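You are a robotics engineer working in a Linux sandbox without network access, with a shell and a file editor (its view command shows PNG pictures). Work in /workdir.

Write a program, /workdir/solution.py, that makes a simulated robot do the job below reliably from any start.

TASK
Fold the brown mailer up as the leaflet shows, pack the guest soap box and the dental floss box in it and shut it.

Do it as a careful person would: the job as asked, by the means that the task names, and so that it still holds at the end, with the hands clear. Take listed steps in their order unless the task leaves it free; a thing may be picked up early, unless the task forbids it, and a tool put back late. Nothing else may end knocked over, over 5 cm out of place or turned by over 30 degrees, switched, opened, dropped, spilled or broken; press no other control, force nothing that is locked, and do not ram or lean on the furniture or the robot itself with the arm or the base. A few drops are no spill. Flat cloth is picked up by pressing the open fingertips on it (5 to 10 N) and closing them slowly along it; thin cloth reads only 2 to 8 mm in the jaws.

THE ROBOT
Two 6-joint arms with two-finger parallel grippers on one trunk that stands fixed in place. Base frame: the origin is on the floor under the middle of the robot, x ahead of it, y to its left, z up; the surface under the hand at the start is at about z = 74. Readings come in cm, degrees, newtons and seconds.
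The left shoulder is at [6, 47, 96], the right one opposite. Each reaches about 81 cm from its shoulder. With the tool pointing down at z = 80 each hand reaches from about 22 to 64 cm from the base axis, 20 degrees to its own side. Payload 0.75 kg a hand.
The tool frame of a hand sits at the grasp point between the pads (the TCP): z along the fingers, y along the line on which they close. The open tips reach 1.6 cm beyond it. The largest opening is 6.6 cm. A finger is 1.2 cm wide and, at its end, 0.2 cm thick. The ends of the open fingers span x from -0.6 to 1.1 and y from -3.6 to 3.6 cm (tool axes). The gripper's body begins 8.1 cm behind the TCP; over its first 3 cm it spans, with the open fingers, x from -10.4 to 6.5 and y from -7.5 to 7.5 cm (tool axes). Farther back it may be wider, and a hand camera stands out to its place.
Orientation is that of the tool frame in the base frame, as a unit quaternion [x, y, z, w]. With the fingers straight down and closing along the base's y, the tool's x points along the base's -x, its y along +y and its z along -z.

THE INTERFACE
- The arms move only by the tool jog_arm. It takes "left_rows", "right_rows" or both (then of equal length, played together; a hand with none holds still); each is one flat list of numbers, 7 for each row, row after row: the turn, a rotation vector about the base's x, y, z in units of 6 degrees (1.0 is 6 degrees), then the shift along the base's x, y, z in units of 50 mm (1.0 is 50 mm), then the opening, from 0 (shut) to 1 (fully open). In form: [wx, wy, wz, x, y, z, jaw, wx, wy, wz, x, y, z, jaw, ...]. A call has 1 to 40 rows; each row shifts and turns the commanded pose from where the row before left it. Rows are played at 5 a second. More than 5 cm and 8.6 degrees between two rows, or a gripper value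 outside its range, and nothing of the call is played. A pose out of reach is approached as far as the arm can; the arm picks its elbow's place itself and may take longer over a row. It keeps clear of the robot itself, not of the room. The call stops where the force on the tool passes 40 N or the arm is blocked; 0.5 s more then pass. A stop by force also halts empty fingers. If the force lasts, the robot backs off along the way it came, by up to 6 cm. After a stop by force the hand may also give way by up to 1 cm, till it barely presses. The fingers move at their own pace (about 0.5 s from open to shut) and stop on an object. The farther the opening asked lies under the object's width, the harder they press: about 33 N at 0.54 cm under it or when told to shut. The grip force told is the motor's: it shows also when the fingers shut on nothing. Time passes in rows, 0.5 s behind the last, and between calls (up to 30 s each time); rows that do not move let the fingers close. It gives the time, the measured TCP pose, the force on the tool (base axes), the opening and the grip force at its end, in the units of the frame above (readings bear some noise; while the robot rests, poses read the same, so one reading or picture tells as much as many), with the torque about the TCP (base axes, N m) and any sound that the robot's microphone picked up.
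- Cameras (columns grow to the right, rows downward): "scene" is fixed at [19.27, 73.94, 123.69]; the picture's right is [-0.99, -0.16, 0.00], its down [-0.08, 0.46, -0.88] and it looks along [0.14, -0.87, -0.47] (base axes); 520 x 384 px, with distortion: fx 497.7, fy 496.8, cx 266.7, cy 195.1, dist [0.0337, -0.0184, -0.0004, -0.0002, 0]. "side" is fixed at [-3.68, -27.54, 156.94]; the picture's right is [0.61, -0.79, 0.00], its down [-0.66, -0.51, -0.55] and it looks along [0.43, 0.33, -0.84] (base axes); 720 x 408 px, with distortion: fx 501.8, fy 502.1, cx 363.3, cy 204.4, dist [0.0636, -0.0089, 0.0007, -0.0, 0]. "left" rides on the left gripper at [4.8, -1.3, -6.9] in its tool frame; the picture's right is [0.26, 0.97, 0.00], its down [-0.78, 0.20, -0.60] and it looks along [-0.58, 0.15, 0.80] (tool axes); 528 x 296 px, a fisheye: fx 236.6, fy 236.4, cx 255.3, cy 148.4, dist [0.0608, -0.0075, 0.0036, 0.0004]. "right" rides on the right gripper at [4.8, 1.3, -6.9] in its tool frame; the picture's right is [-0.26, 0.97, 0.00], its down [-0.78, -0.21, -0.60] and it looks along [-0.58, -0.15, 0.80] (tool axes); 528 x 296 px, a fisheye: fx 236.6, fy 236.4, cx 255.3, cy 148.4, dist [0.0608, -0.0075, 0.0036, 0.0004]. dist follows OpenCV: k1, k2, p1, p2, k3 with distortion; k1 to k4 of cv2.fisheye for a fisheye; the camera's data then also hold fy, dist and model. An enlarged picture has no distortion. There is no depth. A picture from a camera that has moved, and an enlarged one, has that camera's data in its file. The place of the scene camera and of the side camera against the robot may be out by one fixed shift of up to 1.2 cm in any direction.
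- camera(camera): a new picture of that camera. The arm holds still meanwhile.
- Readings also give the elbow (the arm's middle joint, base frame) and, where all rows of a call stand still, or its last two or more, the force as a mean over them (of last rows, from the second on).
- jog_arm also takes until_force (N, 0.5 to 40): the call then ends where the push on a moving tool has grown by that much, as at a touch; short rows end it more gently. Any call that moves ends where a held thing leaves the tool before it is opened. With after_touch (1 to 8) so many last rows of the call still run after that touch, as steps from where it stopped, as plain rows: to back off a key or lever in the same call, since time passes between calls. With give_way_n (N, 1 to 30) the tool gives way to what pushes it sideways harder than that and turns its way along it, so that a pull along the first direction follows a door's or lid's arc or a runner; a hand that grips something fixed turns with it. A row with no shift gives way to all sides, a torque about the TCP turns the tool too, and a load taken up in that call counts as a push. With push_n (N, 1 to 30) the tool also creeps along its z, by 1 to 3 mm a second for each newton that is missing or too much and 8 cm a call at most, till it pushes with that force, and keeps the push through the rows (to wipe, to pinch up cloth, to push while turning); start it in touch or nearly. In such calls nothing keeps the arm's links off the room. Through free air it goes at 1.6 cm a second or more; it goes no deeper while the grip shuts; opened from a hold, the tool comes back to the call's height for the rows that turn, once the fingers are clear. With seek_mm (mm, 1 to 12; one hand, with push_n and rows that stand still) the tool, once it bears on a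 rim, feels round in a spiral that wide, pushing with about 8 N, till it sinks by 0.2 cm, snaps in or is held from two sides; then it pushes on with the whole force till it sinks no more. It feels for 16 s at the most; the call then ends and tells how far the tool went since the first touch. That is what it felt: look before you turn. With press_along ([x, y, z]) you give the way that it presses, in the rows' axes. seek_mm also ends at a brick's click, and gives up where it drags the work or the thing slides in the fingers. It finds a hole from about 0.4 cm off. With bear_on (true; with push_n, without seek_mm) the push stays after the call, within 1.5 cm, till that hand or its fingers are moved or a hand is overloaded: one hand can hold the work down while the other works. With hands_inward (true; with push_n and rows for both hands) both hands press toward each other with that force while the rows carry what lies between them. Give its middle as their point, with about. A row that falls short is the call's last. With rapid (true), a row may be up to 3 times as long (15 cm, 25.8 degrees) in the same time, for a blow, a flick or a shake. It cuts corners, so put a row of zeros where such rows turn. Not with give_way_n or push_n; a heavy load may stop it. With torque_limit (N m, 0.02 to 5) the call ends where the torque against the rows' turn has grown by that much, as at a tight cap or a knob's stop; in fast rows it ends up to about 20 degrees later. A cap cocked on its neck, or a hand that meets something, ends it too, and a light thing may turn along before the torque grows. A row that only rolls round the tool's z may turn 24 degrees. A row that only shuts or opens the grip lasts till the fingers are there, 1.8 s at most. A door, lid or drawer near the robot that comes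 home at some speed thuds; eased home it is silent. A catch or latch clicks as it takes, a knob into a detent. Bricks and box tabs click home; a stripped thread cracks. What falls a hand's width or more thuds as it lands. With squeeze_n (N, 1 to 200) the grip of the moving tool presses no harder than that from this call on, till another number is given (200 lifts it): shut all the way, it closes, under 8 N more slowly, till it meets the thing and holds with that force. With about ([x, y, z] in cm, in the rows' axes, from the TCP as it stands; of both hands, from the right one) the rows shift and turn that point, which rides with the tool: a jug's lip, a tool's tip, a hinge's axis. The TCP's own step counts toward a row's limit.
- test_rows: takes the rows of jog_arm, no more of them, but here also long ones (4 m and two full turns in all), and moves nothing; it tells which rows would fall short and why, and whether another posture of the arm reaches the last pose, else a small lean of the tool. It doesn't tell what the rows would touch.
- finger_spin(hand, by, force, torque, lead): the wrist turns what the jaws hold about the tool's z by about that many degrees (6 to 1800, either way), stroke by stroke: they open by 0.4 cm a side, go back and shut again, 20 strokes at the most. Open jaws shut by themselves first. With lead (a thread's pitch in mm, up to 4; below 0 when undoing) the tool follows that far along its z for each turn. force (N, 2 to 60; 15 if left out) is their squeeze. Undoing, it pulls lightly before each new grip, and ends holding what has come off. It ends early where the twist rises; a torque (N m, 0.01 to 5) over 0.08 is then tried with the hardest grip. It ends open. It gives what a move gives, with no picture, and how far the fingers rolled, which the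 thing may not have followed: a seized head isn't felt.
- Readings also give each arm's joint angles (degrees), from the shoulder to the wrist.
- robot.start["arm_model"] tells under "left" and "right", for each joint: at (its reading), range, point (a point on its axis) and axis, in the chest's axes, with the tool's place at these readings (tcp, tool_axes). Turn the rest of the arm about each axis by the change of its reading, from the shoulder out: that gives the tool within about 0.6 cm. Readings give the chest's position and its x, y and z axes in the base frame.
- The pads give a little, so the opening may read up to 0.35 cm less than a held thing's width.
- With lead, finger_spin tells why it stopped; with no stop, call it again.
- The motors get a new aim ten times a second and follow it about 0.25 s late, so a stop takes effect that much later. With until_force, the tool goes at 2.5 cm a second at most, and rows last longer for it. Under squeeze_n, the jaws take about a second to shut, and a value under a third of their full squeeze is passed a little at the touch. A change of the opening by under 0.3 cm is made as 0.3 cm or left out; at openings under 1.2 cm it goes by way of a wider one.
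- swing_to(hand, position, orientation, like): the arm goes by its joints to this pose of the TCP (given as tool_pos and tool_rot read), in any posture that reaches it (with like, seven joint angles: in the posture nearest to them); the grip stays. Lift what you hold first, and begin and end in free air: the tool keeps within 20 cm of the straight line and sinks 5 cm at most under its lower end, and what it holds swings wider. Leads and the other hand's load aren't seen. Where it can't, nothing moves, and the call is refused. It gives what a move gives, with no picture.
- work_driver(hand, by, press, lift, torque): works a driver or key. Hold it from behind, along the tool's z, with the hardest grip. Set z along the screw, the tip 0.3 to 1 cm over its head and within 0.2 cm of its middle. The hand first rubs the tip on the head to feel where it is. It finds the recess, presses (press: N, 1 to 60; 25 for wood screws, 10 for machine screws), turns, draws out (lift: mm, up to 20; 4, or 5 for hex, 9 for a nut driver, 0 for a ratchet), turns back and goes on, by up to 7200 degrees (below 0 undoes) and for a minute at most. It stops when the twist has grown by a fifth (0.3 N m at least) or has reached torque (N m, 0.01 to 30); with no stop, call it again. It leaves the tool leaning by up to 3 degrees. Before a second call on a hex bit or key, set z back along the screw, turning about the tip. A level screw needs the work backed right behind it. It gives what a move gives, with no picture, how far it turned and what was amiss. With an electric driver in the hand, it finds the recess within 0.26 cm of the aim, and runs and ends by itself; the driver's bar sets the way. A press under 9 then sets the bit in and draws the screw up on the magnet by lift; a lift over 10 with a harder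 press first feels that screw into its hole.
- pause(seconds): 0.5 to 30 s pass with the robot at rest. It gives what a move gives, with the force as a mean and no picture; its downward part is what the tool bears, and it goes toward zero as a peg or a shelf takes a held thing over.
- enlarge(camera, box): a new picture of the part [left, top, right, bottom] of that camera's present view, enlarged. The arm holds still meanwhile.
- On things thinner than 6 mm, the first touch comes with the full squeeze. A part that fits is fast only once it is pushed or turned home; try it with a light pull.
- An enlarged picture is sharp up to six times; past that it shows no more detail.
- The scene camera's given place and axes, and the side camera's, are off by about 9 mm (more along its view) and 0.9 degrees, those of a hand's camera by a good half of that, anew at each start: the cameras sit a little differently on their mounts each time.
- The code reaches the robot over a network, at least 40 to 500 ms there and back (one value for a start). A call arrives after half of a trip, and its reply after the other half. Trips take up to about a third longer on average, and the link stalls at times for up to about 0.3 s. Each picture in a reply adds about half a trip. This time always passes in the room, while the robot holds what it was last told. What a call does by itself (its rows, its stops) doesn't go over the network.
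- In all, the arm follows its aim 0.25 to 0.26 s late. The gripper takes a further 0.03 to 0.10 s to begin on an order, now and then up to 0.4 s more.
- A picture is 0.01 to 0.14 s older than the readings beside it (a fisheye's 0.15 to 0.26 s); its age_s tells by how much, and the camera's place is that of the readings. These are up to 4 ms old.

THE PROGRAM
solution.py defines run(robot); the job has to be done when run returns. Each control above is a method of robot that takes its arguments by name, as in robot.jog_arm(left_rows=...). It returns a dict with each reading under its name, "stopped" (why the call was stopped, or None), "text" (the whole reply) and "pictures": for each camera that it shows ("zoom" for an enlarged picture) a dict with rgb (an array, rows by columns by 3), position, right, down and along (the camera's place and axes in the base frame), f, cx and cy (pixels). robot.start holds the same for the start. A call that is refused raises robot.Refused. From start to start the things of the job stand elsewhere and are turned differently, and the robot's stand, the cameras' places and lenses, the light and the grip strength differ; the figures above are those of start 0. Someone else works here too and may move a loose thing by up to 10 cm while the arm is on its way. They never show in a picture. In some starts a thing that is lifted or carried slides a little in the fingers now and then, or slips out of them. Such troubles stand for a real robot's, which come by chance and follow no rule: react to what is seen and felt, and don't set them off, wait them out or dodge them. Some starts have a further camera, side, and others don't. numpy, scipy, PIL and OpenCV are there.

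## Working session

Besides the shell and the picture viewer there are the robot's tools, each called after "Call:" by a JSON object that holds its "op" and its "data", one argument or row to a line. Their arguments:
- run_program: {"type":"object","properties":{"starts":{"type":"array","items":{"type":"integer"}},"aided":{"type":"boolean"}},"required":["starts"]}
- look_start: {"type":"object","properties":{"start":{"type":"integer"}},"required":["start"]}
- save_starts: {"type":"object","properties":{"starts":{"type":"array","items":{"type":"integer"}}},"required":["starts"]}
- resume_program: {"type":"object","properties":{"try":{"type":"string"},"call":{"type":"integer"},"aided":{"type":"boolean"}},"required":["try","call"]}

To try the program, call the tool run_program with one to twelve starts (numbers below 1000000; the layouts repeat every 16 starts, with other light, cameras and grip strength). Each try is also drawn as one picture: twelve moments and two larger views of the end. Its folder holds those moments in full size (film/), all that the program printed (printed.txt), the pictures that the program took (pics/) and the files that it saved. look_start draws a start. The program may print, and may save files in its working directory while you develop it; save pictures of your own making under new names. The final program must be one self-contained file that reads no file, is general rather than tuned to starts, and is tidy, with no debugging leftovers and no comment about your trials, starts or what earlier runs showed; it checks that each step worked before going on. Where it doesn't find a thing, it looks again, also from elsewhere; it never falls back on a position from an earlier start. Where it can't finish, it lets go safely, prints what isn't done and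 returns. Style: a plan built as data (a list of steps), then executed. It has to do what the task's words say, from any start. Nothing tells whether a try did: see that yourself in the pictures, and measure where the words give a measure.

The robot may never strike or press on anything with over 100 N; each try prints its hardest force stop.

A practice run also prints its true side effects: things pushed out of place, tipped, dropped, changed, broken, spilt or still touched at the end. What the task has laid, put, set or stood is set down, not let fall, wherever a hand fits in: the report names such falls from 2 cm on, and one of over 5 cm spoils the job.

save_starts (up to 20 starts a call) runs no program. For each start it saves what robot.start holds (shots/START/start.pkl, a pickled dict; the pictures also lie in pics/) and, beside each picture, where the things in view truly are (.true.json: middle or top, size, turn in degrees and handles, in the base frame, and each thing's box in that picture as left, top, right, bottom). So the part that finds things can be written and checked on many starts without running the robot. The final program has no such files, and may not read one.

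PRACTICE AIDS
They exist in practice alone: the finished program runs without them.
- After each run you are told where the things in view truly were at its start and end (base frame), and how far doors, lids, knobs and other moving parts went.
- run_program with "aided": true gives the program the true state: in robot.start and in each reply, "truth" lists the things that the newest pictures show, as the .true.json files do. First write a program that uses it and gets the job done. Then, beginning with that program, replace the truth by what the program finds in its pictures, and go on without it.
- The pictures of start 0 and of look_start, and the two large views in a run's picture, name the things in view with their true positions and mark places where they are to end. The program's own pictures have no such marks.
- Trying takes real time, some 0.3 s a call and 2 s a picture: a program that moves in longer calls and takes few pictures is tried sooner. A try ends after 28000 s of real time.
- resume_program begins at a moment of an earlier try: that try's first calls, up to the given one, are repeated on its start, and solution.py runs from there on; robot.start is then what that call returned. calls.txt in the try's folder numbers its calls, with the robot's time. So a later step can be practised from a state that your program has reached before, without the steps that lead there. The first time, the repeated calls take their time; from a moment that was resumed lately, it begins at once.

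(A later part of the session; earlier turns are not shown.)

```bash
cd /workdir && cat src/a_model.py src/b_motion.py
```

```text
"""Folds a roll-end mailer, packs two small boxes in it and shuts it.

Lengths are in cm. The mailer's frame has its origin on the table under the middle of
the bottom panel, u (first axis) toward the lid, v (second axis) to the left, z up.
"""
from functools import partial

import cv2
import numpy as np
from scipy.optimize import least_squares
from scipy.spatial.transform import Rotation

SIDE = {'left': 1, 'right': -1}
OTHER = {'left': 'right', 'right': 'left'}
TABLE = 74.0
UP = np.array([0., 0., 1.])


class Failed(Exception):
    """A step could not be done."""


# ---------------------------------------------------------------- geometry

def vec(*values):
    return np.array(values, float)


def unit(v):
    return np.asarray(v, float) / np.linalg.norm(v)


def sin(degrees):
    return np.sin(np.radians(degrees))


def cos(degrees):
    return np.cos(np.radians(degrees))


def wrap(degrees, period=360):
    return (degrees + period / 2) % period - period / 2


def turn(axis, degrees):
    """Rotation matrix about a unit axis."""
    x, y, z = axis
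    k = np.array([[0, -z, y], [z, 0, -x], [-y, x, 0]], float)
    return np.eye(3) + sin(degrees) * k + (1 - cos(degrees)) * k @ k


def rot_y(degrees):
    c, s = cos(degrees), sin(degrees)
    return np.array([[c, 0, s], [0, 1, 0], [-s, 0, c]])


def rot_z(degrees):
    c, s = cos(degrees), sin(degrees)
    return np.array([[c, -s, 0], [s, c, 0], [0, 0, 1]])


def to_rotvec(matrix):
    return Rotation.from_matrix(matrix).as_rotvec(degrees=True)


def from_rotvec(degrees):
    return Rotation.from_rotvec(degrees, degrees=True).as_matrix()


# ---------------------------------------------------------------- the arm and its hand

UPPER_ARM, ELBOW_BEND, FOREARM, WRIST_TO_TCP = 30.585, 11.23, 30.0, 19.97
LONGEST_REACH = 59.6
JOINT_LOW = vec(-172, -102, 4, -172, -103, -172)
JOINT_HIGH = vec(172, 68, 176, 172, 124, 172)
FULL_OPEN = 6.6
TIP = vec(0.33, 0, 1.6)


def shoulder(hand):
    return vec(6, 47 * SIDE[hand], 96)


def forward(hand, q):
    """TCP position and axes, and each joint's axis and place, at joint angles q."""
    s, base = -SIDE[hand], shoulder(hand)
    waist = rot_z(s * q[0])
    elbow = base + waist @ rot_y(q[1] + ELBOW_BEND)[:, 2] * UPPER_ARM
    fore = waist @ rot_y(q[1] + q[2])
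    wrist = elbow + fore[:, 2] * FOREARM
    rolled = fore @ rot_z(s * q[3])
    tool = rolled @ rot_y(q[4]) @ rot_z(s * q[5])
    axes = np.array([s * UP, waist[:, 1], waist[:, 1], s * fore[:, 2], rolled[:, 1], s * tool[:, 2]])
    return wrist + tool[:, 2] * WRIST_TO_TCP, tool, axes, np.array([base, base, elbow, wrist, wrist, wrist])


def inverse(hand, position, tool):
    """The two sets of joint angles for a TCP pose, and by how much it is out of reach."""
    s = -SIDE[hand]
    d = position - tool[:, 2] * WRIST_TO_TCP - shoulder(hand)
    distance = np.linalg.norm(d)
    reach = min(distance, LONGEST_REACH)
    heading = np.degrees(np.arctan2(d[1], d[0]))
    lean = np.degrees(np.arccos(d[2] / distance))
    upper = lean - np.degrees(np.arccos((UPPER_ARM ** 2 + reach ** 2 - FOREARM ** 2) / (2 * UPPER_ARM * reach)))
    fore = lean + np.degrees(np.arccos((FOREARM ** 2 + reach ** 2 - UPPER_ARM ** 2) / (2 * FOREARM * reach)))
    w = (rot_z(heading) @ rot_y(fore)).T @ tool
    arm = [s * heading, upper - ELBOW_BEND, fore - upper + ELBOW_BEND]
    sets = [np.r_[arm, np.degrees([s * np.arctan2(g * w[1, 2], g * w[0, 2]), g * np.arccos(np.clip(w[2, 2], -1, 1)),
                                   s * np.arctan2(g * w[2, 1], -g * w[2, 0])])] for g in (1, -1)]
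    return sets, distance - reach


def corners(xs, ys, zs):
    return np.array([(x, y, z) for x in xs for y in ys for z in zs], float)


def hand_parts(hand, opening):
    """Convex parts of a hand in its tool frame: two fingers, then the body."""
    w = opening / 2
    finger = np.vstack([corners((-0.2, 0.85), (w, w + 0.17), (1.6,)), corners((-0.9, 1.3), (w,), (-1.0,)),
                        corners((-2.9, 2.7), (w + 0.5, w + 2.9), (-4.8,)),
                        corners((-2.1, 2.1), (w + 0.5, w + 2.9), (-8.0,))])
    lens = -1.4 * SIDE[hand]
    return [finger, finger * (1, -1, 1),
            corners((-2.3, 1.8), (-7.5, 7.5), (-10.4, -8.05)),
            corners((1.8, 6.6), (lens - 1.2, lens + 1.2), (-9.6, -7.1)),
            corners((-12, -3.8), (-2.2, 2.2), (-13.5, -9.8)),
            corners((-4, 3.1), (-2.4, 2.4), (-17, -8.1))]


# ---------------------------------------------------------------- the mailer

CARD = 0.3
HALF_DEPTH, HALF_WIDTH = 5.15, 8.82
EAR_HINGE, WING_HINGE = 8.49, 7.68
WALL, LID, TUCK = 5.8, 9.93, 5.16


def blank_panels():
    """Each panel's parent, hinge and outline as it lies in the flat blank."""
    def mirrored(half):
        return half + [(u, -v) for u, v in half[::-1]]

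    table = [('bottom', None, (0, 0), (1, 0), mirrored([(-5.15, 8.82), (5.15, 8.82)])),
             ('front', 'bottom', (-5.15, 0), (-1, 0), mirrored([(-10.9, 8.49), (-5.15, 8.49)])),
             ('back', 'bottom', (5.15, 0), (1, 0), mirrored([(5.15, 8.49), (10.95, 8.49)])),
             ('lid', 'back', (10.95, 0), (1, 0), mirrored([(10.95, 7.68), (20.88, 7.68)])),
             ('tuck', 'lid', (20.88, 0), (1, 0),
              mirrored([(20.88, 7.24), (23.8, 7.24), (24.93, 6.94), (25.75, 6.1), (26.04, 5.0)]))]
    ear = [(5.47, 8.49), (5.47, 12.8), (5.88, 13.2), (9.17, 13.2), (10.62, 10.8), (10.78, 8.49)]
    wing = [(11.28, 7.68), (11.38, 8.55), (11.72, 9.35), (12.3, 10.18), (13.15, 11.0), (14.2, 11.8),
            (15.45, 12.58), (18.55, 12.58), (20.27, 7.68)]
    outer = [(-5.15, 8.82), (-5.29, 9.4), (-5.29, 14.63), (5.29, 14.63), (5.29, 9.4), (5.15, 8.82)]
    for side, s in SIDE.items():
        for name, parent, outline in [
                ('back ear', 'back', ear), ('front ear', 'front', [(-u, v) for u, v in ear]),
                ('wing', 'lid', wing), ('outer', 'bottom', outer),
                ('top', side + ' outer', [(-4.9, 14.63), (-4.9, 15.31), (4.9, 15.31), (4.9, 14.63)]),
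                ('inner', side + ' top', [(-4.9, 15.31), (-4.57, 20.85), (4.57, 20.85), (4.9, 15.31)])]:
            table.append((f'{side} {name}', parent, (0, s * outline[0][1]), (0, s), [(u, s * v) for u, v in outline]))
    panels = {}
    for name, parent, pivot, outward, outline in table:
        outline = np.array(outline, float)
        if cv2.contourArea(outline.astype(np.float32), oriented=True) < 0:
            outline = outline[::-1]
        panels[name] = dict(parent=parent, pivot=vec(*pivot, CARD / 2), axis=vec(outward[1], -outward[0], 0),
                            outline=outline)
    return panels


def spring(length, degrees):
    """The moment (N cm) with which a crease of some length resists a first fold."""
    return 0.0125 * length * (degrees + 8)


PANELS = blank_panels()
CREASES = list(PANELS)[1:]


class Mailer:
    """Where the mailer lies and how far each crease is folded: x, y, heading, then the creases."""

    def __init__(self, x, y, heading):
        self.state = np.r_[x, y, heading, np.zeros(len(CREASES))]

    def __getitem__(self, crease):
        return self.state[3 + CREASES.index(crease)]

    def __setitem__(self, crease, degrees):
        self.state[3 + CREASES.index(crease)] = degrees

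    def copy(self):
        twin = Mailer(0, 0, 0)
        twin.state = self.state.copy()
        return twin

    @property
    def axes(self):
        return rot_z(self.state[2])

    def at(self, u, v, z):
        """A point of the mailer's frame in the base frame."""
        return vec(*self.state[:2], TABLE) + self.axes @ vec(u, v, z)

    def local(self, point):
        return (point - self.at(0, 0, 0)) @ self.axes

    def frames(self):
        """For each panel, the rotation and shift that take its flat points to where they are."""
        frames = {'bottom': (self.axes, self.at(0, 0, 0))}
        for name, degrees in zip(CREASES, self.state[3:]):
            panel = PANELS[name]
            axes, shift = frames[panel['parent']]
            own = axes @ turn(panel['axis'], degrees)
            frames[name] = (own, shift + (axes - own) @ panel['pivot'])
        return frames

    def point(self, panel, u, v, z=CARD / 2):
        """Where a point of the flat blank is now."""
        axes, shift = self.frames()[panel]
        return axes @ vec(u, v, z) + shift


# ---------------------------------------------------------------- moving the arms

SLACK = vec(0.08, 0.73, 0.46, 0.2, 0.2, 0.2)          # degrees a joint trails its command
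GIVE = vec(0.68, 0.21, 0.25, 0.6, 0.3, 1.5)           # degrees a joint gives per N m
ROW_SHIFT, ROW_TURN = 4.95, 8.5


class Bumped(Failed):
    """A move was stopped by force."""


class Aim:
    """A pose for a hand: where a fingertip (finger +1 or -1) or the point between both (0) is to be.

    force is what the hand is to exert there, pace the cm per row on the way, rows the least rows."""

    def __init__(self, point, axes, opening, finger=0, force=(0, 0, 0), pace=1.5, rows=1):
        self.point, self.axes, self.opening, self.finger = vec(*point), axes, opening, finger
        self.force, self.pace, self.rows = vec(*force), pace, rows

    def tcp(self):
        return self.point - self.axes @ (TIP + (0, self.finger * self.opening / 2, 0))

    def but(self, **changes):
        return Aim(**{**vars(self), **changes})

    def moved(self, shift, **changes):
        return self.but(point=self.point + shift, **changes)

    def backed(self, distance, **changes):
        """The same pose, drawn back along the fingers."""
        return self.moved(-distance * self.axes[:, 2], **{'force': (0, 0, 0), **changes})

    def by_finger(self, finger):
        return self.moved(self.axes[:, 1] * (finger - self.finger) * self.opening / 2, finger=finger)

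    def rows_to(self, goal):
        start = self.by_finger(goal.finger)
        angle = np.linalg.norm(to_rotvec(goal.axes @ self.axes.T))
        return int(np.ceil(max(np.linalg.norm(goal.point - start.point) / goal.pace, angle / 6.5, goal.rows) - 1e-6))

    def toward(self, goal, part):
        start = self.by_finger(goal.finger)
        return goal.but(axes=from_rotvec(part * to_rotvec(goal.axes @ self.axes.T)) @ self.axes,
                        **{key: (1 - part) * getattr(start, key) + part * getattr(goal, key)
                           for key in ('point', 'opening', 'force')})


def hand_balls(hand, opening):
    """Balls (x, y, z, radius) in the tool frame that cover a hand and its wrist."""
    w = opening / 2
    balls = [(5.4, -1.4 * SIDE[hand], -8.3, 1.8), (-9.8, 0, -11.6, 3.3), (-6, 0, -11.6, 3.3),
             (-0.5, 0, -12, 4.3), (-0.5, 0, -16, 4.3), (0, 0, -20, 4.3)]
    for s in (1, -1):
        balls += [(0.3, s * (w + 0.2), 1.0, 0.8), (0.2, s * (w + 0.6), -0.8, 1.6), (0, s * (w + 1.2), -3.2, 2.5),
                  (0, s * (w + 1.7), -6, 3.0), (-0.2, s * 3.0, -9.2, 2.5), (-0.2, s * 6.0, -9.2, 2.5)]
    return np.array(balls)


class Arm:
    """Turns true poses into rows, allowing for the joints' offsets, slack, sag and give."""

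    def __init__(self, hand, reply):
        self.hand = hand
        self.offsets = np.zeros(6)
        self.trim = np.zeros(6)
        self.sense = np.zeros(6)
        self.read(reply)
        self.forget_command()

    def read(self, reply):
        hand = self.hand
        self.tcp = np.array(reply[hand + '_tool_pos'])
        self.tool = Rotation.from_quat(reply[hand + '_tool_rot']).as_matrix()
        self.force = np.array(reply[hand + '_wrist_force'])
        self.width = reply[hand + '_grip_width']
        q = np.delete(reply[hand + '_joint angles'], 2)
        position, tool, axes, places = forward(hand, q)
        slopes = np.vstack([np.radians(np.cross(axes, position - places)).T * 8, axes.T * 0.8, np.eye(6)])
        misfit = np.r_[(self.tcp - position) * 8, to_rotvec(self.tool @ tool.T) * 0.8, np.zeros(6)]
        self.reading = q + np.linalg.lstsq(slopes, misfit, rcond=None)[0]

    @property
    def joints(self):
        return self.reading + self.offsets

    def pose(self, finger=0):
        """Where the hand truly is."""
        position, tool = forward(self.hand, self.joints)[:2]
        return Aim(position + tool @ TIP, tool, self.width).by_finger(finger)

    def forget_command(self):
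        """Takes the arm to be commanded to where it stands."""
        self.aim, self.wanted, self.goal = self.pose(), self.joints, self.reading
        self.trim, self.sense = np.zeros(6), np.zeros(6)
        self.command = forward(self.hand, self.reading - self.sag(self.reading))[:2]

    def correct(self, offsets):
        """Takes new joint offsets, without moving."""
        self.wanted = self.wanted + offsets - self.offsets
        self.offsets = offsets
        position, tool = forward(self.hand, self.wanted)[:2]
        self.aim = Aim(position + tool @ TIP, tool, self.aim.opening)

    def sag(self, q):
        _, tool, _, places = forward(self.hand, q)
        elbow, wrist = places[2:4] - places[0]
        moment = (0.82 * elbow + 1.25 * wrist + 7.2 * tool[:, 2])[:2] @ unit(wrist[:2]) * 0.0981
        return vec(0, 0.195 * moment, 0, 0, 0, 0)

    def solve(self, aim, like):
        """The joint angles for a pose that lie nearest to like, and how far they are from possible."""
        sets, short = inverse(self.hand, aim.tcp(), aim.axes)
        q = min((like + wrap(q - like) for q in sets), key=lambda q: np.abs(q - like).sum())
        return q, short + np.abs(q - np.clip(q, JOINT_LOW, JOINT_HIGH)).max() / 10

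    def posture(self, aims):
        """The joint angles at the first pose from which all the others can be reached in one go."""
        best = None
        for first in inverse(self.hand, aims[0].tcp(), aims[0].axes)[0]:
            q, worst = self.solve(aims[0], first)
            for before, after in zip(aims, aims[1:]):
                for part in (0.33, 0.67, 1):
                    q, excess = self.solve(before.toward(after, part), q)
                    worst = max(worst, excess)
            cost = 1000 * worst + np.abs(first - self.wanted).max() + 120 * (first[4] * self.wanted[4] < 0)
            if best is None or cost < best[0]:
                best = (cost, first, worst)
        return best[1:]

    def row(self, q, opening, force):
        """The row that brings the true joint angles to q, pressing with force."""
        position, tool, axes, places = forward(self.hand, q)
        torque = np.cross(axes, position + tool @ TIP - places) @ force / 100
        goal = q - self.offsets + self.trim
        self.sense = np.clip(self.sense + (goal - self.goal) / 0.08, -1, 1)
        self.wanted, self.goal = q, goal
        position, tool = forward(self.hand, goal + GIVE * torque + SLACK * self.sense - self.sag(q))[:2]
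        shift, spin = position - self.command[0], to_rotvec(tool @ self.command[1].T)
        part = 1 / max(1, np.linalg.norm(shift) / ROW_SHIFT, np.linalg.norm(spin) / ROW_TURN)
        self.behind = part < 1
        self.command = (self.command[0] + part * shift, from_rotvec(part * spin) @ self.command[1])
        return [*(part * spin / 6), *(part * shift / 5), np.clip(opening / FULL_OPEN, 0, 1)]

    def balls(self, q, opening):
        position, tool, _, places = forward(self.hand, q)
        balls = hand_balls(self.hand, opening)
        balls[:, :3] = balls[:, :3] @ tool.T + position
        return np.vstack([balls, [(*(places[3] + part * (places[2] - places[3])), 4) for part in (0.2, 0.4, 0.6)]])


def clearance(balls, others):
    """The least gap between some balls and other balls, the table and the robot's own deck."""
    gaps = np.linalg.norm(balls[:, None, :3] - others[None, :, :3], axis=2) - others[:, 3]
    deck = np.hypot(np.maximum(balls[:, 0] - 17.5, 0), np.maximum(balls[:, 2] - 84.5, 0))
    return (np.minimum.reduce([gaps.min(1), deck, balls[:, 2] - TABLE]) - balls[:, 3]).min()


class Arms:
    """Both arms: straight strokes through poses, and free travel that keeps clear of things."""

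    def __init__(self, robot):
        self.robot = robot
        self.arms = {hand: Arm(hand, robot.start) for hand in SIDE}
        self.heard = ''

    def __getitem__(self, hand):
        return self.arms[hand]

    def take(self, reply):
        self.heard += reply['text']
        for arm in self.arms.values():
            arm.read(reply)

    def wait(self, seconds):
        self.take(self.robot.pause(seconds=seconds))

    def anchor(self, hand):
        """Rows only add to the commanded pose; this sets it outright, where the hand is."""
        arm = self[hand]
        arm.forget_command()
        self.take(self.robot.swing_to(hand=hand, position=arm.command[0].tolist(),
                                      orientation=Rotation.from_matrix(arm.command[1]).as_quat().tolist(),
                                      like=np.insert(arm.reading, 2, 0).tolist()))

    def play(self, tracks, **options):
        """Plays, for each hand, a list of (joint angles, opening, force)."""
        rows = {hand: [] for hand in tracks}
        count = 0
        while count < max(map(len, tracks.values())) or any(self[hand].behind for hand in tracks):
            for hand, track in tracks.items():
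                rows[hand] += map(float, self[hand].row(*track[min(count, len(track) - 1)]))
            count += 1
        for first in range(0, count, 40):
            reply = self.robot.jog_arm(**{hand + '_rows': rows[hand][7 * first:7 * first + 280] for hand in rows},
                                       **options)
            self.take(reply)
            if reply['stopped']:
                for arm in self.arms.values():
                    arm.forget_command()
                raise Bumped(reply['stopped'])
            if 'out of reach' in reply['text']:
                for hand in tracks:
                    self.anchor(hand)
                raise Bumped('a pose was out of reach')

    def stroke(self, paths, **options):
        """Moves hands in straight lines through their poses, keeping in step pose by pose."""
        tracks = {hand: [] for hand in paths}
        for index in range(max(map(len, paths.values()))):
            goals = {hand: path[min(index, len(path) - 1)] for hand, path in paths.items()}
            count = max(self[hand].aim.rows_to(goals[hand]) for hand, path in paths.items() if index < len(path))
            for hand, goal in goals.items():
                arm, track = self[hand], tracks[hand]
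                for k in range(count):
                    aim = arm.aim.toward(goal, (k + 1) / count)
                    track.append((arm.solve(aim, track[-1][0] if track else arm.wanted)[0], aim.opening, aim.force))
                arm.aim = goal
        self.play(tracks, **options)

    def settle(self, *hands, within=0.25):
        """Trims hands in free air till they read where they are meant to be."""
        for _ in range(2):
            off = [hand for hand in hands
                   if np.linalg.norm(self[hand].pose(self[hand].aim.finger).point - self[hand].aim.point) > within]
            if not off:
                break
            for hand in off:
                error = self[hand].wanted - self[hand].joints
                self[hand].trim += 0.7 * np.clip(error, -1, 1) * (np.abs(error) > (0.06, 0.06, 0.1, 0.25, 0.15, 0.4))
            self.stroke({hand: [self[hand].aim.but(rows=1)] for hand in off})

    def route(self, hand, goal, opening, obstacles):
        """A joint path from where the hand is to the joint angles goal, bowed as far as it needs to keep clear."""
        arm = self[hand]
        start = arm.wanted
        ends = [forward(hand, q)[3][3] for q in (start, goal)]
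        widest = max(opening, arm.aim.opening)
        need = min(2.0, *(clearance(arm.balls(q, widest), obstacles) - 0.3 for q in (start, goal)))

        def joints_at(part, bow):
            wrist = ends[0] + part * (ends[1] - ends[0]) + bow * min(1, 1.6 * sin(180 * part))
            late = np.clip((part - 0.15) / 0.7, 0, 1) if bow.any() else part
            return np.r_[inverse(hand, wrist + WRIST_TO_TCP * UP, np.eye(3))[0][0][:3],
                         (start + late * (goal - start))[3:]]

        best = None
        for back, out, up in [(0, 0, 0), (0, 0, 4), (0, 4, 4), (0, 0, 9), (0, 8, 8), (4, 4, 14), (0, 14, 14),
                              (6, 10, 22), (0, 20, 24)]:
            bow = vec(-back, SIDE[hand] * out, up)
            gap = min(clearance(arm.balls(joints_at(part, bow), widest), obstacles) for part in np.linspace(0, 1, 25))
            if best is None or gap > best[0]:
                best = (gap, bow)
            if gap >= need:
                break
        parts = np.linspace(0, 1, 41)
        path = [joints_at(part, best[1]) for part in parts]
        poses = [forward(hand, q)[:2] for q in path]
        effort = np.cumsum([0] + [max(np.linalg.norm(b[0] - a[0]) / 4, np.linalg.norm(to_rotvec(b[1] @ a[1].T)) / 7.8,
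                                      np.abs(q - p).max() / 12, 1e-6)
                                  for a, b, p, q in zip(poses, poses[1:], path, path[1:])])
        steps = np.linspace(0, effort[-1], int(effort[-1]) + 2)[1:]
        return [joints_at(part, best[1]) for part in np.interp(steps, effort, parts)]

    def travel(self, paths, obstacles):
        """Takes hands through free air to the first pose of their paths."""
        goals = {hand: self[hand].posture(path)[0] for hand, path in paths.items()}
        tracks = {}
        for hand, path in paths.items():
            other = self[OTHER[hand]]
            near = np.vstack([obstacles, other.balls(goals.get(other.hand, other.wanted), other.aim.opening)])
            tracks[hand] = [(q, path[0].opening, np.zeros(3))
                            for q in self.route(hand, goals[hand], path[0].opening, near)]
            self[hand].aim = path[0]
            self[hand].trim = np.zeros(6)
        self.play(tracks)
```

```bash
cd /workdir && cat src/d_steps.py && cat tools/mk.py && cat tools/post.py && ls tools sim exp
```

```text
# ---------------------------------------------------------------- the steps

def pointing(heading, dip, roll=0, lean=0):
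    """Tool axes in the mailer's frame, as for the left hand.

    heading 0 points to the lid and 90 inward, dip 90 is straight down; roll 0 has the hand camera
    underneath; lean then tips the whole hand toward the robot."""
    return rot_y(-lean) @ rot_z(-heading) @ rot_y(90 + dip) @ rot_z(roll)


def slide_in(start, distance):
    """A fingertip is set on the table and moved ahead just above it."""
    ahead = unit(start.axes[:, 2] * (1, 1, 0))
    start = start.but(point=(*start.point[:2], TABLE + 0.15))
    return [start.moved(3 * UP), start.moved(0.9 * UP), start.but(rows=3),
            start.moved(distance * ahead + 0.45 * UP, pace=0.7)]


WALLS = {'back': 1, 'front': -1}
BOX_PLACE = vec(41, 0, 0)
INSIDE_PIN = ('pin', (0.3, 2.5), (90, 70, 60, 12))
LOOKOUTS = {'walls': (pointing(85, 68), (0, 7, 2), 27), 'lid': (pointing(80, 48), (2, 2, 7), 29)}


class Job:
    def __init__(self, robot):
        self.arms = Arms(robot)
        self.eyes = Eyes(robot, self.arms)
        self.mailer = None
        self.holds = {}

    # -------- helpers

    def aim(self, hand, point, axes, opening, finger=0, force=(0, 0, 0), mailer=None, **more):
        """A pose given in the mailer's frame as for the left hand, mirrored for the right one."""
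        mailer = mailer or self.mailer
        s, frame = SIDE[hand], mailer.axes
        mirror = np.diag([1, s, 1])
        return Aim(mailer.at(*mirror @ point), frame @ mirror @ axes @ mirror, opening, s * finger,
                   frame @ mirror @ force, **more)

    def seen_by(self, hand, panel, u, v, z, mailer=None):
        """Where a point of the flat blank is in the mailer's frame, both mirrored for the right hand."""
        s, mailer = SIDE[hand], mailer or self.mailer
        return mailer.local(mailer.point(panel, u, s * v, z)) * (1, s, 1)

    def obstacles(self):
        frames = self.mailer.frames()
        points = np.vstack([PANEL_POINTS[name] @ axes.T + shift for name, (axes, shift) in frames.items()])
        return np.c_[points, np.full(len(points), 0.3)]

    def travel(self, paths):
        self.arms.travel(paths, self.obstacles())

    def follow(self, hand, path, settle_at=None, **options):
        """Travels to the path's first pose and goes through the others."""
        self.travel({hand: path})
        if settle_at is not None:
            if settle_at:
                self.arms.stroke({hand: path[1:settle_at + 1]})
            self.arms.settle(hand)
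        rest = path[(settle_at or 0) + 1:]
        if rest:
            self.arms.stroke({hand: rest}, **options)

    def together(self, path_of, settle_at):
        paths = {hand: path_of(hand) for hand in SIDE}
        self.travel(paths)
        self.arms.stroke({hand: path[1:settle_at + 1] for hand, path in paths.items()})
        self.arms.settle(*SIDE)
        self.arms.stroke({hand: path[settle_at + 1:] for hand, path in paths.items()})

    def sight(self, hand, axes, target, distance, mailer=None):
        """The pose from which a hand's camera sees a place in the mailer's frame over its fingertips."""
        camera = vec(*target) - axes @ CLEAR_SIGHT * distance
        return self.aim(hand, camera + axes @ (TIP - (4.8, -1.3, -6.9)), axes, FULL_OPEN, mailer=mailer)

    def views_from(self, axes, target, distance, mailer=None):
        self.travel({hand: [self.sight(hand, axes, target, distance, mailer)] for hand in SIDE if hand not in self.holds})
        self.arms.wait(0.5)
        return [self.eyes.view(hand) for hand in SIDE]

    def stand_by(self, *hands):
        self.travel({hand: [self.sight(hand, *LOOKOUTS['walls'])] for hand in hands})

    def look(self, lookout='walls'):
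        self.mailer = self.eyes.track(self.views_from(*LOOKOUTS[lookout]), self.mailer)

    def survey(self):
        for hand in SIDE:
            self.arms.anchor(hand)
        first = [View(picture) for picture in self.arms.robot.start['pictures'].values()]
        self.mailer = Mailer(34, 0, 0)
        views = self.views_from(pointing(90, 90), (2, 0, 0), 40)
        self.mailer, match = search_blank(first + views)
        x, y, _ = self.mailer.at(4, 0, 0)
        middle = Mailer(np.clip(x, 34, 42), np.clip(y, -7, 7), 0)
        for axes, target, distance in [(pointing(90, 72, 65), (-3, 6, 0), 21), (pointing(90, 88), (0, 7, 0), 19),
                                       (pointing(100, 55, -20), (2, 0, 5), 22), (pointing(100, 50, -90), (9, 5, 0), 22),
                                       (pointing(90, 75, -70), (5, 7, 0), 22), (pointing(30, 75, -50), (4, 12, 0), 22)]:
            views += self.views_from(axes, target, distance, middle)
        self.mailer, share = self.eyes.calibrate(views, self.mailer)

    # -------- holding the mailer

    def hold(self, hand, how, *where):
        """Has one hand hold the mailer, and the other stand by."""
        if self.holds != {hand: (how, where)}:
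            self.let_go()
            self.stand_by(OTHER[hand])
            self.follow(hand, getattr(self, how)(hand, *where), 1)
            self.holds = {hand: (how, where)}

    def let_go(self):
        for hand in self.holds:
            free = self.arms[hand].aim.but(force=(0, 0, 0), rows=3)
            free = free.moved(0.8 * UP) if self.holds[hand][0] == 'pin' else free.but(opening=3)
            self.arms.stroke({hand: [free, free.backed(6, pace=3, rows=1).moved(2 * UP)]})
        self.holds = {}

    def pin(self, hand, place, posture, opening=0, force=22):
        """Presses the card down with both fingertips; place is that of the one nearer the lid."""
        axes = pointing(*posture)
        on = self.aim(hand, (*place, CARD + 0.5 * abs(axes[2, 0])), axes, opening, 1).by_finger(0)
        return [on.backed(4).moved(3 * UP), on.moved(0.8 * UP), on.but(force=-force * UP, rows=4)]

    def clamp(self, hand, wall):
        if wall == 'front':
            point = self.seen_by(hand, 'front', -HALF_DEPTH - 3.4, 3.6, CARD / 2)
            grip = self.aim(hand, point, pointing(90, 54, 0, 90 - self.mailer['front']), 3)
        else:
            grip = self.aim(hand, (-0.8, EAR_HINGE, 3.2), pointing(90, 88, -90, 25), 3)
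        return [grip.backed(6), grip, grip.but(opening=0, rows=3), grip.but(opening=0, force=-14 * UP, rows=3)]

    def drag(self, x, y, heading):
        self.let_go()
        self.look()
        spot = (8, 10.6, CARD + 0.2) if self.mailer['back'] < 10 else (0, 12, CARD + 0.2)
        start, shape = self.mailer.state[:3], self.mailer.copy()
        paths = {}
        for hand in SIDE:
            path = []
            for part in np.linspace(0, 1, 5):
                shape.state[:3] = start + part * (vec(x, y, heading) - start)
                path.append(self.aim(hand, spot, pointing(95, 65), 0, force=-5 * UP, mailer=shape, pace=1, rows=2))
            path[1:] = [b.but(force=b.force + 3 * unit(b.point - a.point + 1e-9)) for a, b in zip(path, path[1:])]
            paths[hand] = [path[0].moved(lift * UP, force=(0, 0, 0)) for lift in (3, 0.8)] + path \
                + [path[-1].but(force=-5 * UP)] + [path[-1].moved(lift * UP, force=(0, 0, 0), pace=3) for lift in (0.8, 4)]
        self.travel(paths)
        self.mailer = shape
        self.arms.stroke({hand: path[1:] for hand, path in paths.items()})

    # -------- folding

    def flick(self, hand, edge, heading, length, angle=50, push=14):
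        """Lifts a flap off the table by a fingertip pushed on its edge, and lets it spring back part way."""
        held = self.arms[OTHER[hand]].aim
        touch = self.aim(hand, (*edge, 0.15), pointing(heading, 68, -90), 5.5, 1)
        ahead = unit(touch.axes[:, 2] * (1, 1, 0))

        def braced(path):
            self.arms.stroke({hand: path, OTHER[hand]: [held.but(force=held.force - 0.5 * aim.force * (1, 1, 0), rows=1)
                                                        for aim in path]})

        before = touch.moved(-0.6 * ahead)
        self.follow(hand, [before.moved(3 * UP), before.moved(0.8 * UP)], 1)
        braced([before.but(force=-6 * UP, rows=3), touch.but(force=5 * ahead - 5 * UP, rows=3),
                touch.but(force=push * ahead - 4.5 * UP, rows=5)])
        touch = touch.moved((self.arms[hand].pose(touch.finger).point - touch.point) * (1, 1, 0))
        path = []
        for a in np.linspace(0, angle, 8)[1:]:
            along = ahead * cos(a) - UP * sin(a)
            path.append(touch.moved(length * (ahead - along), force=push * along, pace=0.5))
        braced(path + [path[-1].but(rows=8), path[3], path[3].moved(-1.5 * ahead, force=(0, 0, 0), rows=3)])

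    def flick_ear(self, hand, wall):
        s = WALLS[wall]
        self.hold(OTHER[hand], 'pin', (7.5 * s + 2.75, 4), (90, 60), 5.5)
        self.look()
        self.flick(hand, (7.5 * s, 13.2), 90, 4.7)
        self.mailer[f'{hand} {wall} ear'] = 14

    def raise_wall(self, wall):
        self.let_go()
        self.look()
        s, start, shape = WALLS[wall], max(self.mailer[wall], 0), self.mailer.copy()
        flat = start < 22
        dip, most, rest = (3, 62, 32) if flat else (27, 156, 83)

        def at(hand, angle, opening=0, finger=0, down=0, **more):
            ear = f'{hand} {wall} ear'
            shape[wall], shape[ear] = angle, 43 if flat else np.interp(angle, (35, 90, 156), (28, -8, -36))
            point = self.seen_by(hand, ear, s * (HALF_DEPTH + 3.1), EAR_HINGE + 1.8, CARD / 2, shape)
            axes = pointing(90 - s * shape[ear], dip, 0, s * (angle - 90))
            return self.aim(hand, point, axes, opening, finger, -down * UP, shape, **more)

        def approach(hand):
            if start < 12:
                return slide_in(at(hand, 0, 3.6, s).backed(5.9), 2.4)
            return [at(hand, start, 5).backed(distance) for distance in (8, 5, 2.5, 0)]

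        self.together(lambda hand: approach(hand) + [at(hand, start, rows=6), at(hand, start, rows=2)], 1)
        paths = {hand: [] for hand in SIDE}
        for part in np.linspace(0, 1, 11)[1:]:
            angle = start + part * (most - start)
            if not flat:
                shape.state[:3] = self.mailer.state[:3] + ramp(part, 0.2, 0.8) * (BOX_PLACE - self.mailer.state[:3])
            for hand in SIDE:
                paths[hand].append(at(hand, angle, down=angle / 40))
        self.arms.stroke(paths)
        self.arms.wait(9)
        self.arms.stroke({hand: [at(hand, angle, down=2) for angle in np.linspace(most, rest, 5)[1:]]
                          + [at(hand, rest, rows=4), at(hand, rest, 4, rows=3), at(hand, rest, 4).backed(6, pace=2.5)]
                          for hand in SIDE})
        self.mailer = shape

    def fold_ear(self, hand, wall):
        self.hold(OTHER[hand], *INSIDE_PIN)
        self.look()
        s = WALLS[wall]
        ear, shape = f'{hand} {wall} ear', self.mailer.copy()
        start = min(self.mailer[ear], 60)

        def at(angle, behind=0.15, **more):
            shape[ear] = angle
            along = np.interp(angle, (0, 60, 140), (3.8, 3.5, 4.1))
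            point = self.seen_by(hand, ear, s * (HALF_DEPTH + 1.1), EAR_HINGE + along, CARD / 2 - behind, shape)
            axes = pointing(np.interp(angle, (0, 120), (90 + 8 * s, 84 - 6 * s)), 37)
            return self.aim(hand, (*point[:2], 1.5), axes, 0 if wall == 'back' else 5.5, -s, **{'pace': 0.8, **more})

        path = [at(start, 2).backed(4), at(start, 2, pace=1.5)]
        self.follow(hand, path + [at(angle) for angle in np.linspace(start + 10, 146, 8)], 1)
        self.arms.wait(7)
        self.arms.stroke({hand: [at(115), at(85), at(65).backed(4, pace=2)]})
        self.mailer[ear] = 82

    def flick_side(self, hand):
        self.hold(OTHER[hand], *INSIDE_PIN)
        self.look()
        self.flick(hand, (0.1, 21), 90, 5.7)
        self.mailer[hand + ' inner'] = 12

    def roll_side(self, hand, *hold):
        self.hold(OTHER[hand], *hold)
        self.look()
        shape = self.mailer.copy()

        def at(v, z, dip, opening, **more):
            axes = pointing(90, dip, -90) @ rot_y(-np.interp(v, (10, 18), (25, 5)))
            return self.aim(hand, (0, v, z), axes, opening, -1, **{'pace': 0.8, **more})

        def on(outer, curl, radius=3.9):
            shape[hand + ' outer'], shape[hand + ' top'], shape[hand + ' inner'] = outer, curl, curl
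            return self.seen_by(hand, hand + ' inner', 0, 15.31 + radius, -0.1, shape)[1:]

        path = [at(24, 4, 48, 0), at(22.3, 0.6, 48, 0), at(20.6, 0.6, 48, 0), at(20, 1.8, 45, 0), at(*on(17, 8, 4.3), 38, 0),
                at(*on(30, 12), 38, 1), at(*on(46, 20), 38, 3), at(*on(58, 30), 38, 4.5), at(*on(70, 39), 42, 4.8),
                at(*on(82, 47), 55, 4.8), at(*on(88, 55), 70, 4.3), at(*on(90, 64), 82, 3.7), at(*on(90, 73), 90, 3)]
        pinch = path[-1].by_finger(SIDE[hand])
        path += [pinch.but(opening=0.95, rows=6), at(8.35, 2.7, 90, 0.3, rows=2), at(8.35, 2.7, 90, 0.3, rows=3)]
        self.follow(hand, path, 1)
        self.arms.wait(2)
        self.arms.stroke({hand: [at(7.2, 3, 90, 2.6, rows=3), at(7.2, 3, 90, 2.6).backed(6), at(12, 10, 75, 2.6, pace=3)]})
        for name in ('outer', 'top', 'inner'):
            self.mailer[f'{hand} {name}'] = 90


def panel_points(outline, gap=1.5):
    """Points spread over a panel."""
    low, high = outline.min(0), outline.max(0)
    grid = corners(*[np.linspace(a, b, int((b - a) / gap) + 2) for a, b in zip(low, high)], (CARD / 2,))
    inside = [cv2.pointPolygonTest(outline.astype(np.float32), tuple(p[:2]), True) > -0.2 for p in grid]
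    return np.vstack([grid[inside], np.c_[outline, np.full(len(outline), CARD / 2)]])


PANEL_POINTS = {name: panel_points(panel['outline']) for name, panel in PANELS.items()}

PLAN = [('survey',), ('drag', 33, -2, 0), ('flick_ear', 'left', 'back'), ('flick_ear', 'right', 'back'),
        ('raise_wall', 'back'), ('raise_wall', 'back'),
        ('flick_ear', 'left', 'front'), ('flick_ear', 'right', 'front'),
        ('raise_wall', 'front'), ('raise_wall', 'front'),
        ('fold_ear', 'right', 'front'), ('fold_ear', 'right', 'back'), ('flick_side', 'right'),
        ('fold_ear', 'left', 'front'), ('fold_ear', 'left', 'back'), ('flick_side', 'left'),
        ('roll_side', 'left', 'clamp', 'front'), ('roll_side', 'right', 'clamp', 'front')]
# mk.py FIRST LAST [run-folder to resume from] [truth=0]
import sys,base64,pickle,glob
a=[x for x in sys.argv[1:] if '=' not in x]; kw=dict(x.split('=') for x in sys.argv[1:] if '=' in x)
src=''.join(open(f).read() for f in sorted(glob.glob('/workdir/src/[a-d]_*.py'))); state=''
if len(a)>2:
    d=sorted(glob.glob(f'/workdir/runs/{a[2]}*'))[0]; b=open(f'{d}/state{a[0]}.pkl','rb').read(); state=base64.b64encode(b).decode(); print('resume',d.split('/')[-1],'call',pickle.loads(b)[3]['n'])
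extra=open(kw['extra']).read() if 'extra' in kw else ''
open('/workdir/solution.py','w').write(src+f'\nVERBOSE={[w for w in kw.get("v","").split(",") if w]}\nFIRST,LAST,USE_TRUTH,STATE={a[0]},{a[1]},{kw.get("truth",1)},{state!r}\n'+open('/workdir/exp/real.py').read()+extra)
# posture search helpers: exec this file
import sys; sys.path.insert(0,'/workdir/sim')
from scipy.spatial import ConvexHull
import itertools
for f in('a_model','b_motion','c_vision','d_steps'): exec(open(f'/workdir/src/{f}.py').read())
np.set_printoptions(precision=1,suppress=True,linewidth=200)
FINE={n:panel_points(p['outline'],0.6) for n,p in PANELS.items()}
def edge_pts(V,gap=0.8):
    H=ConvexHull(V); E={tuple(sorted(e)) for t in H.simplices for e in itertools.combinations(t,2)}
    return np.vstack([np.linspace(V[a],V[b],int(np.linalg.norm(V[a]-V[b])/gap)+2) for a,b in E])
for n,p in PANELS.items():
    o=np.c_[p['outline'],np.full(len(p['outline']),CARD/2)]
    FINE[n]=np.vstack([FINE[n]]+[np.linspace(a,b,int(np.linalg.norm(a-b)/.5)+2) for a,b in zip(o,np.roll(o,1,0))])
_c={}
def parts(hand,op):
    k=(hand,round(op,2))
    if k not in _c:
        P=hand_parts(hand,op)+[corners((-3.5,3.5),(-3.5,3.5),(-22,-17))]; _c[k]=([np.unique(ConvexHull(V).equations.round(4),axis=0) for V in P],[edge_pts(V) for V in P])
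    return _c[k]
def mk(x=40,y=0,h=0,**k):
    m=Mailer(x,y,h); AB={(''.join(w[0] for w in n.split()) if ' ' in n else n):n for n in CREASES}
    for n,a in k.items():
        for nn in([n] if n in AB else ['l'+n,'r'+n]): m[AB[nn]]=a
    return m
def cloud(ms,skip=()):
    return np.unique(np.vstack([FINE[n]@a.T+s for m in ms for n,(a,s) in m.frames().items() if n not in skip]).round(2),axis=0)
def hand_cloud(hand,aim): return np.vstack(parts(hand,aim.opening)[1])@aim.axes.T+aim.tcp()
def gap(hand,aim,pts,near=1.5):
    """least gap; fingers count as a cone (gap scaled up near the tips)"""
    E,P=parts(hand,aim.opening); L=(pts-aim.tcp())@aim.axes; g=[]
    for i,e in enumerate(E):
        d=(L@e[:,:3].T+e[:,3]).max(1)-0.15
        if i<2: d=d[L[:,2]<1.6-near]
        g.append(d.min() if len(d) else 9)
    W=np.vstack([p[p[:,2]<1.6-3] for p in P])@aim.axes.T+aim.tcp()
    g+=[W[:,2].min()-TABLE-0.3,np.maximum(W[:,0]-18,W[:,2]-84.5).min()]
    return min(g),int(np.argmin(g))
def margin(hand,aim):
    sets,short=inverse(hand,aim.tcp(),aim.axes); r=np.linalg.norm(aim.tcp()-aim.axes[:,2]*WRIST_TO_TCP-shoulder(hand))
    q=max(sets,key=lambda q:np.minimum(q-JOINT_LOW,JOINT_HIGH-q).min())
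    return np.minimum(q-JOINT_LOW,JOINT_HIGH-q).min(),r,q
class J(Job):
    def __init__(s,m): s.mailer=m
def search(hand,point,pts,m,H,D,R,L=(0,),op=0,finger=0,top=8,near=1.5,reach=57.5):
    j=J(m); out=[]
    for p in itertools.product(H,D,R,L):
        a=j.aim(hand,point,pointing(*p),op,finger); mg,r,q=margin(hand,a)
        if mg<4 or r>reach: continue
        out.append((*gap(hand,a,pts,near),p,r,q))
    out.sort(key=lambda o:-o[0])
    for o in out[:top]: print('%.2f part %d'%o[:2],o[2],'r %.0f'%o[3],o[4].round())
    return out
class Dry(Job):
    def __init__(s,m): s.mailer=m.copy(); s.aims={'left':[],'right':[]}; s.arms=s; s.holds={}
    def hold(s,*a,**k): pass
    def look(s,*a,**k): pass
    def let_go(s,*a,**k): pass
    def wait(s,*a): pass
    def follow(s,hand,path,*a,**k): s.aims[hand]+=path
    def stroke(s,paths,**k):
        for h,p in paths.items(): s.aims[h]+=p
def dense(A): return [a.toward(b,t) for a,b in zip(A,A[1:]) for t in(0,.5)]+A[-1:]
def swept(m,step,hand,*a):
    j=Dry(m); getattr(j,step)(hand,*a); A=dense(j.aims[hand])
    return np.unique((np.vstack([hand_cloud(hand,x) for x in A])/.5).round()*.5,axis=0)
def high(p): return p[p[:,2]>74.6]
exp:
base0.py
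d_steps_old1.py
e1.py
e2.py
e3.py
e4.py
e5.py
e6.py
fits.pkl
geo.py
jl.py
kin.py
real.py
x1.py
x10.py
x2.py
x3.py
x4.py
x5.py
x6.py
x7.py
x8.py
x9.py

sim:
dev.py
lsim.py
snap1.pkl
snap10.pkl
snap11.pkl
snap12.pkl
snap13.pkl
snap14.pkl
snap15.pkl
snap16.pkl
snap17.pkl
snap18.pkl
snap19.pkl
snap2.pkl
snap20.pkl
snap21.pkl
snap22.pkl
snap3.pkl
snap4.pkl
snap5.pkl
snap6.pkl
snap7.pkl
snap8.pkl
snap9.pkl

tools:
calfit.py
cam.py
e
ed.py
flatfit.py
log.sh
mk.py
post.py
servo.py
servo2.py
servo3.py
sheet.py
summ.py
v.py
```

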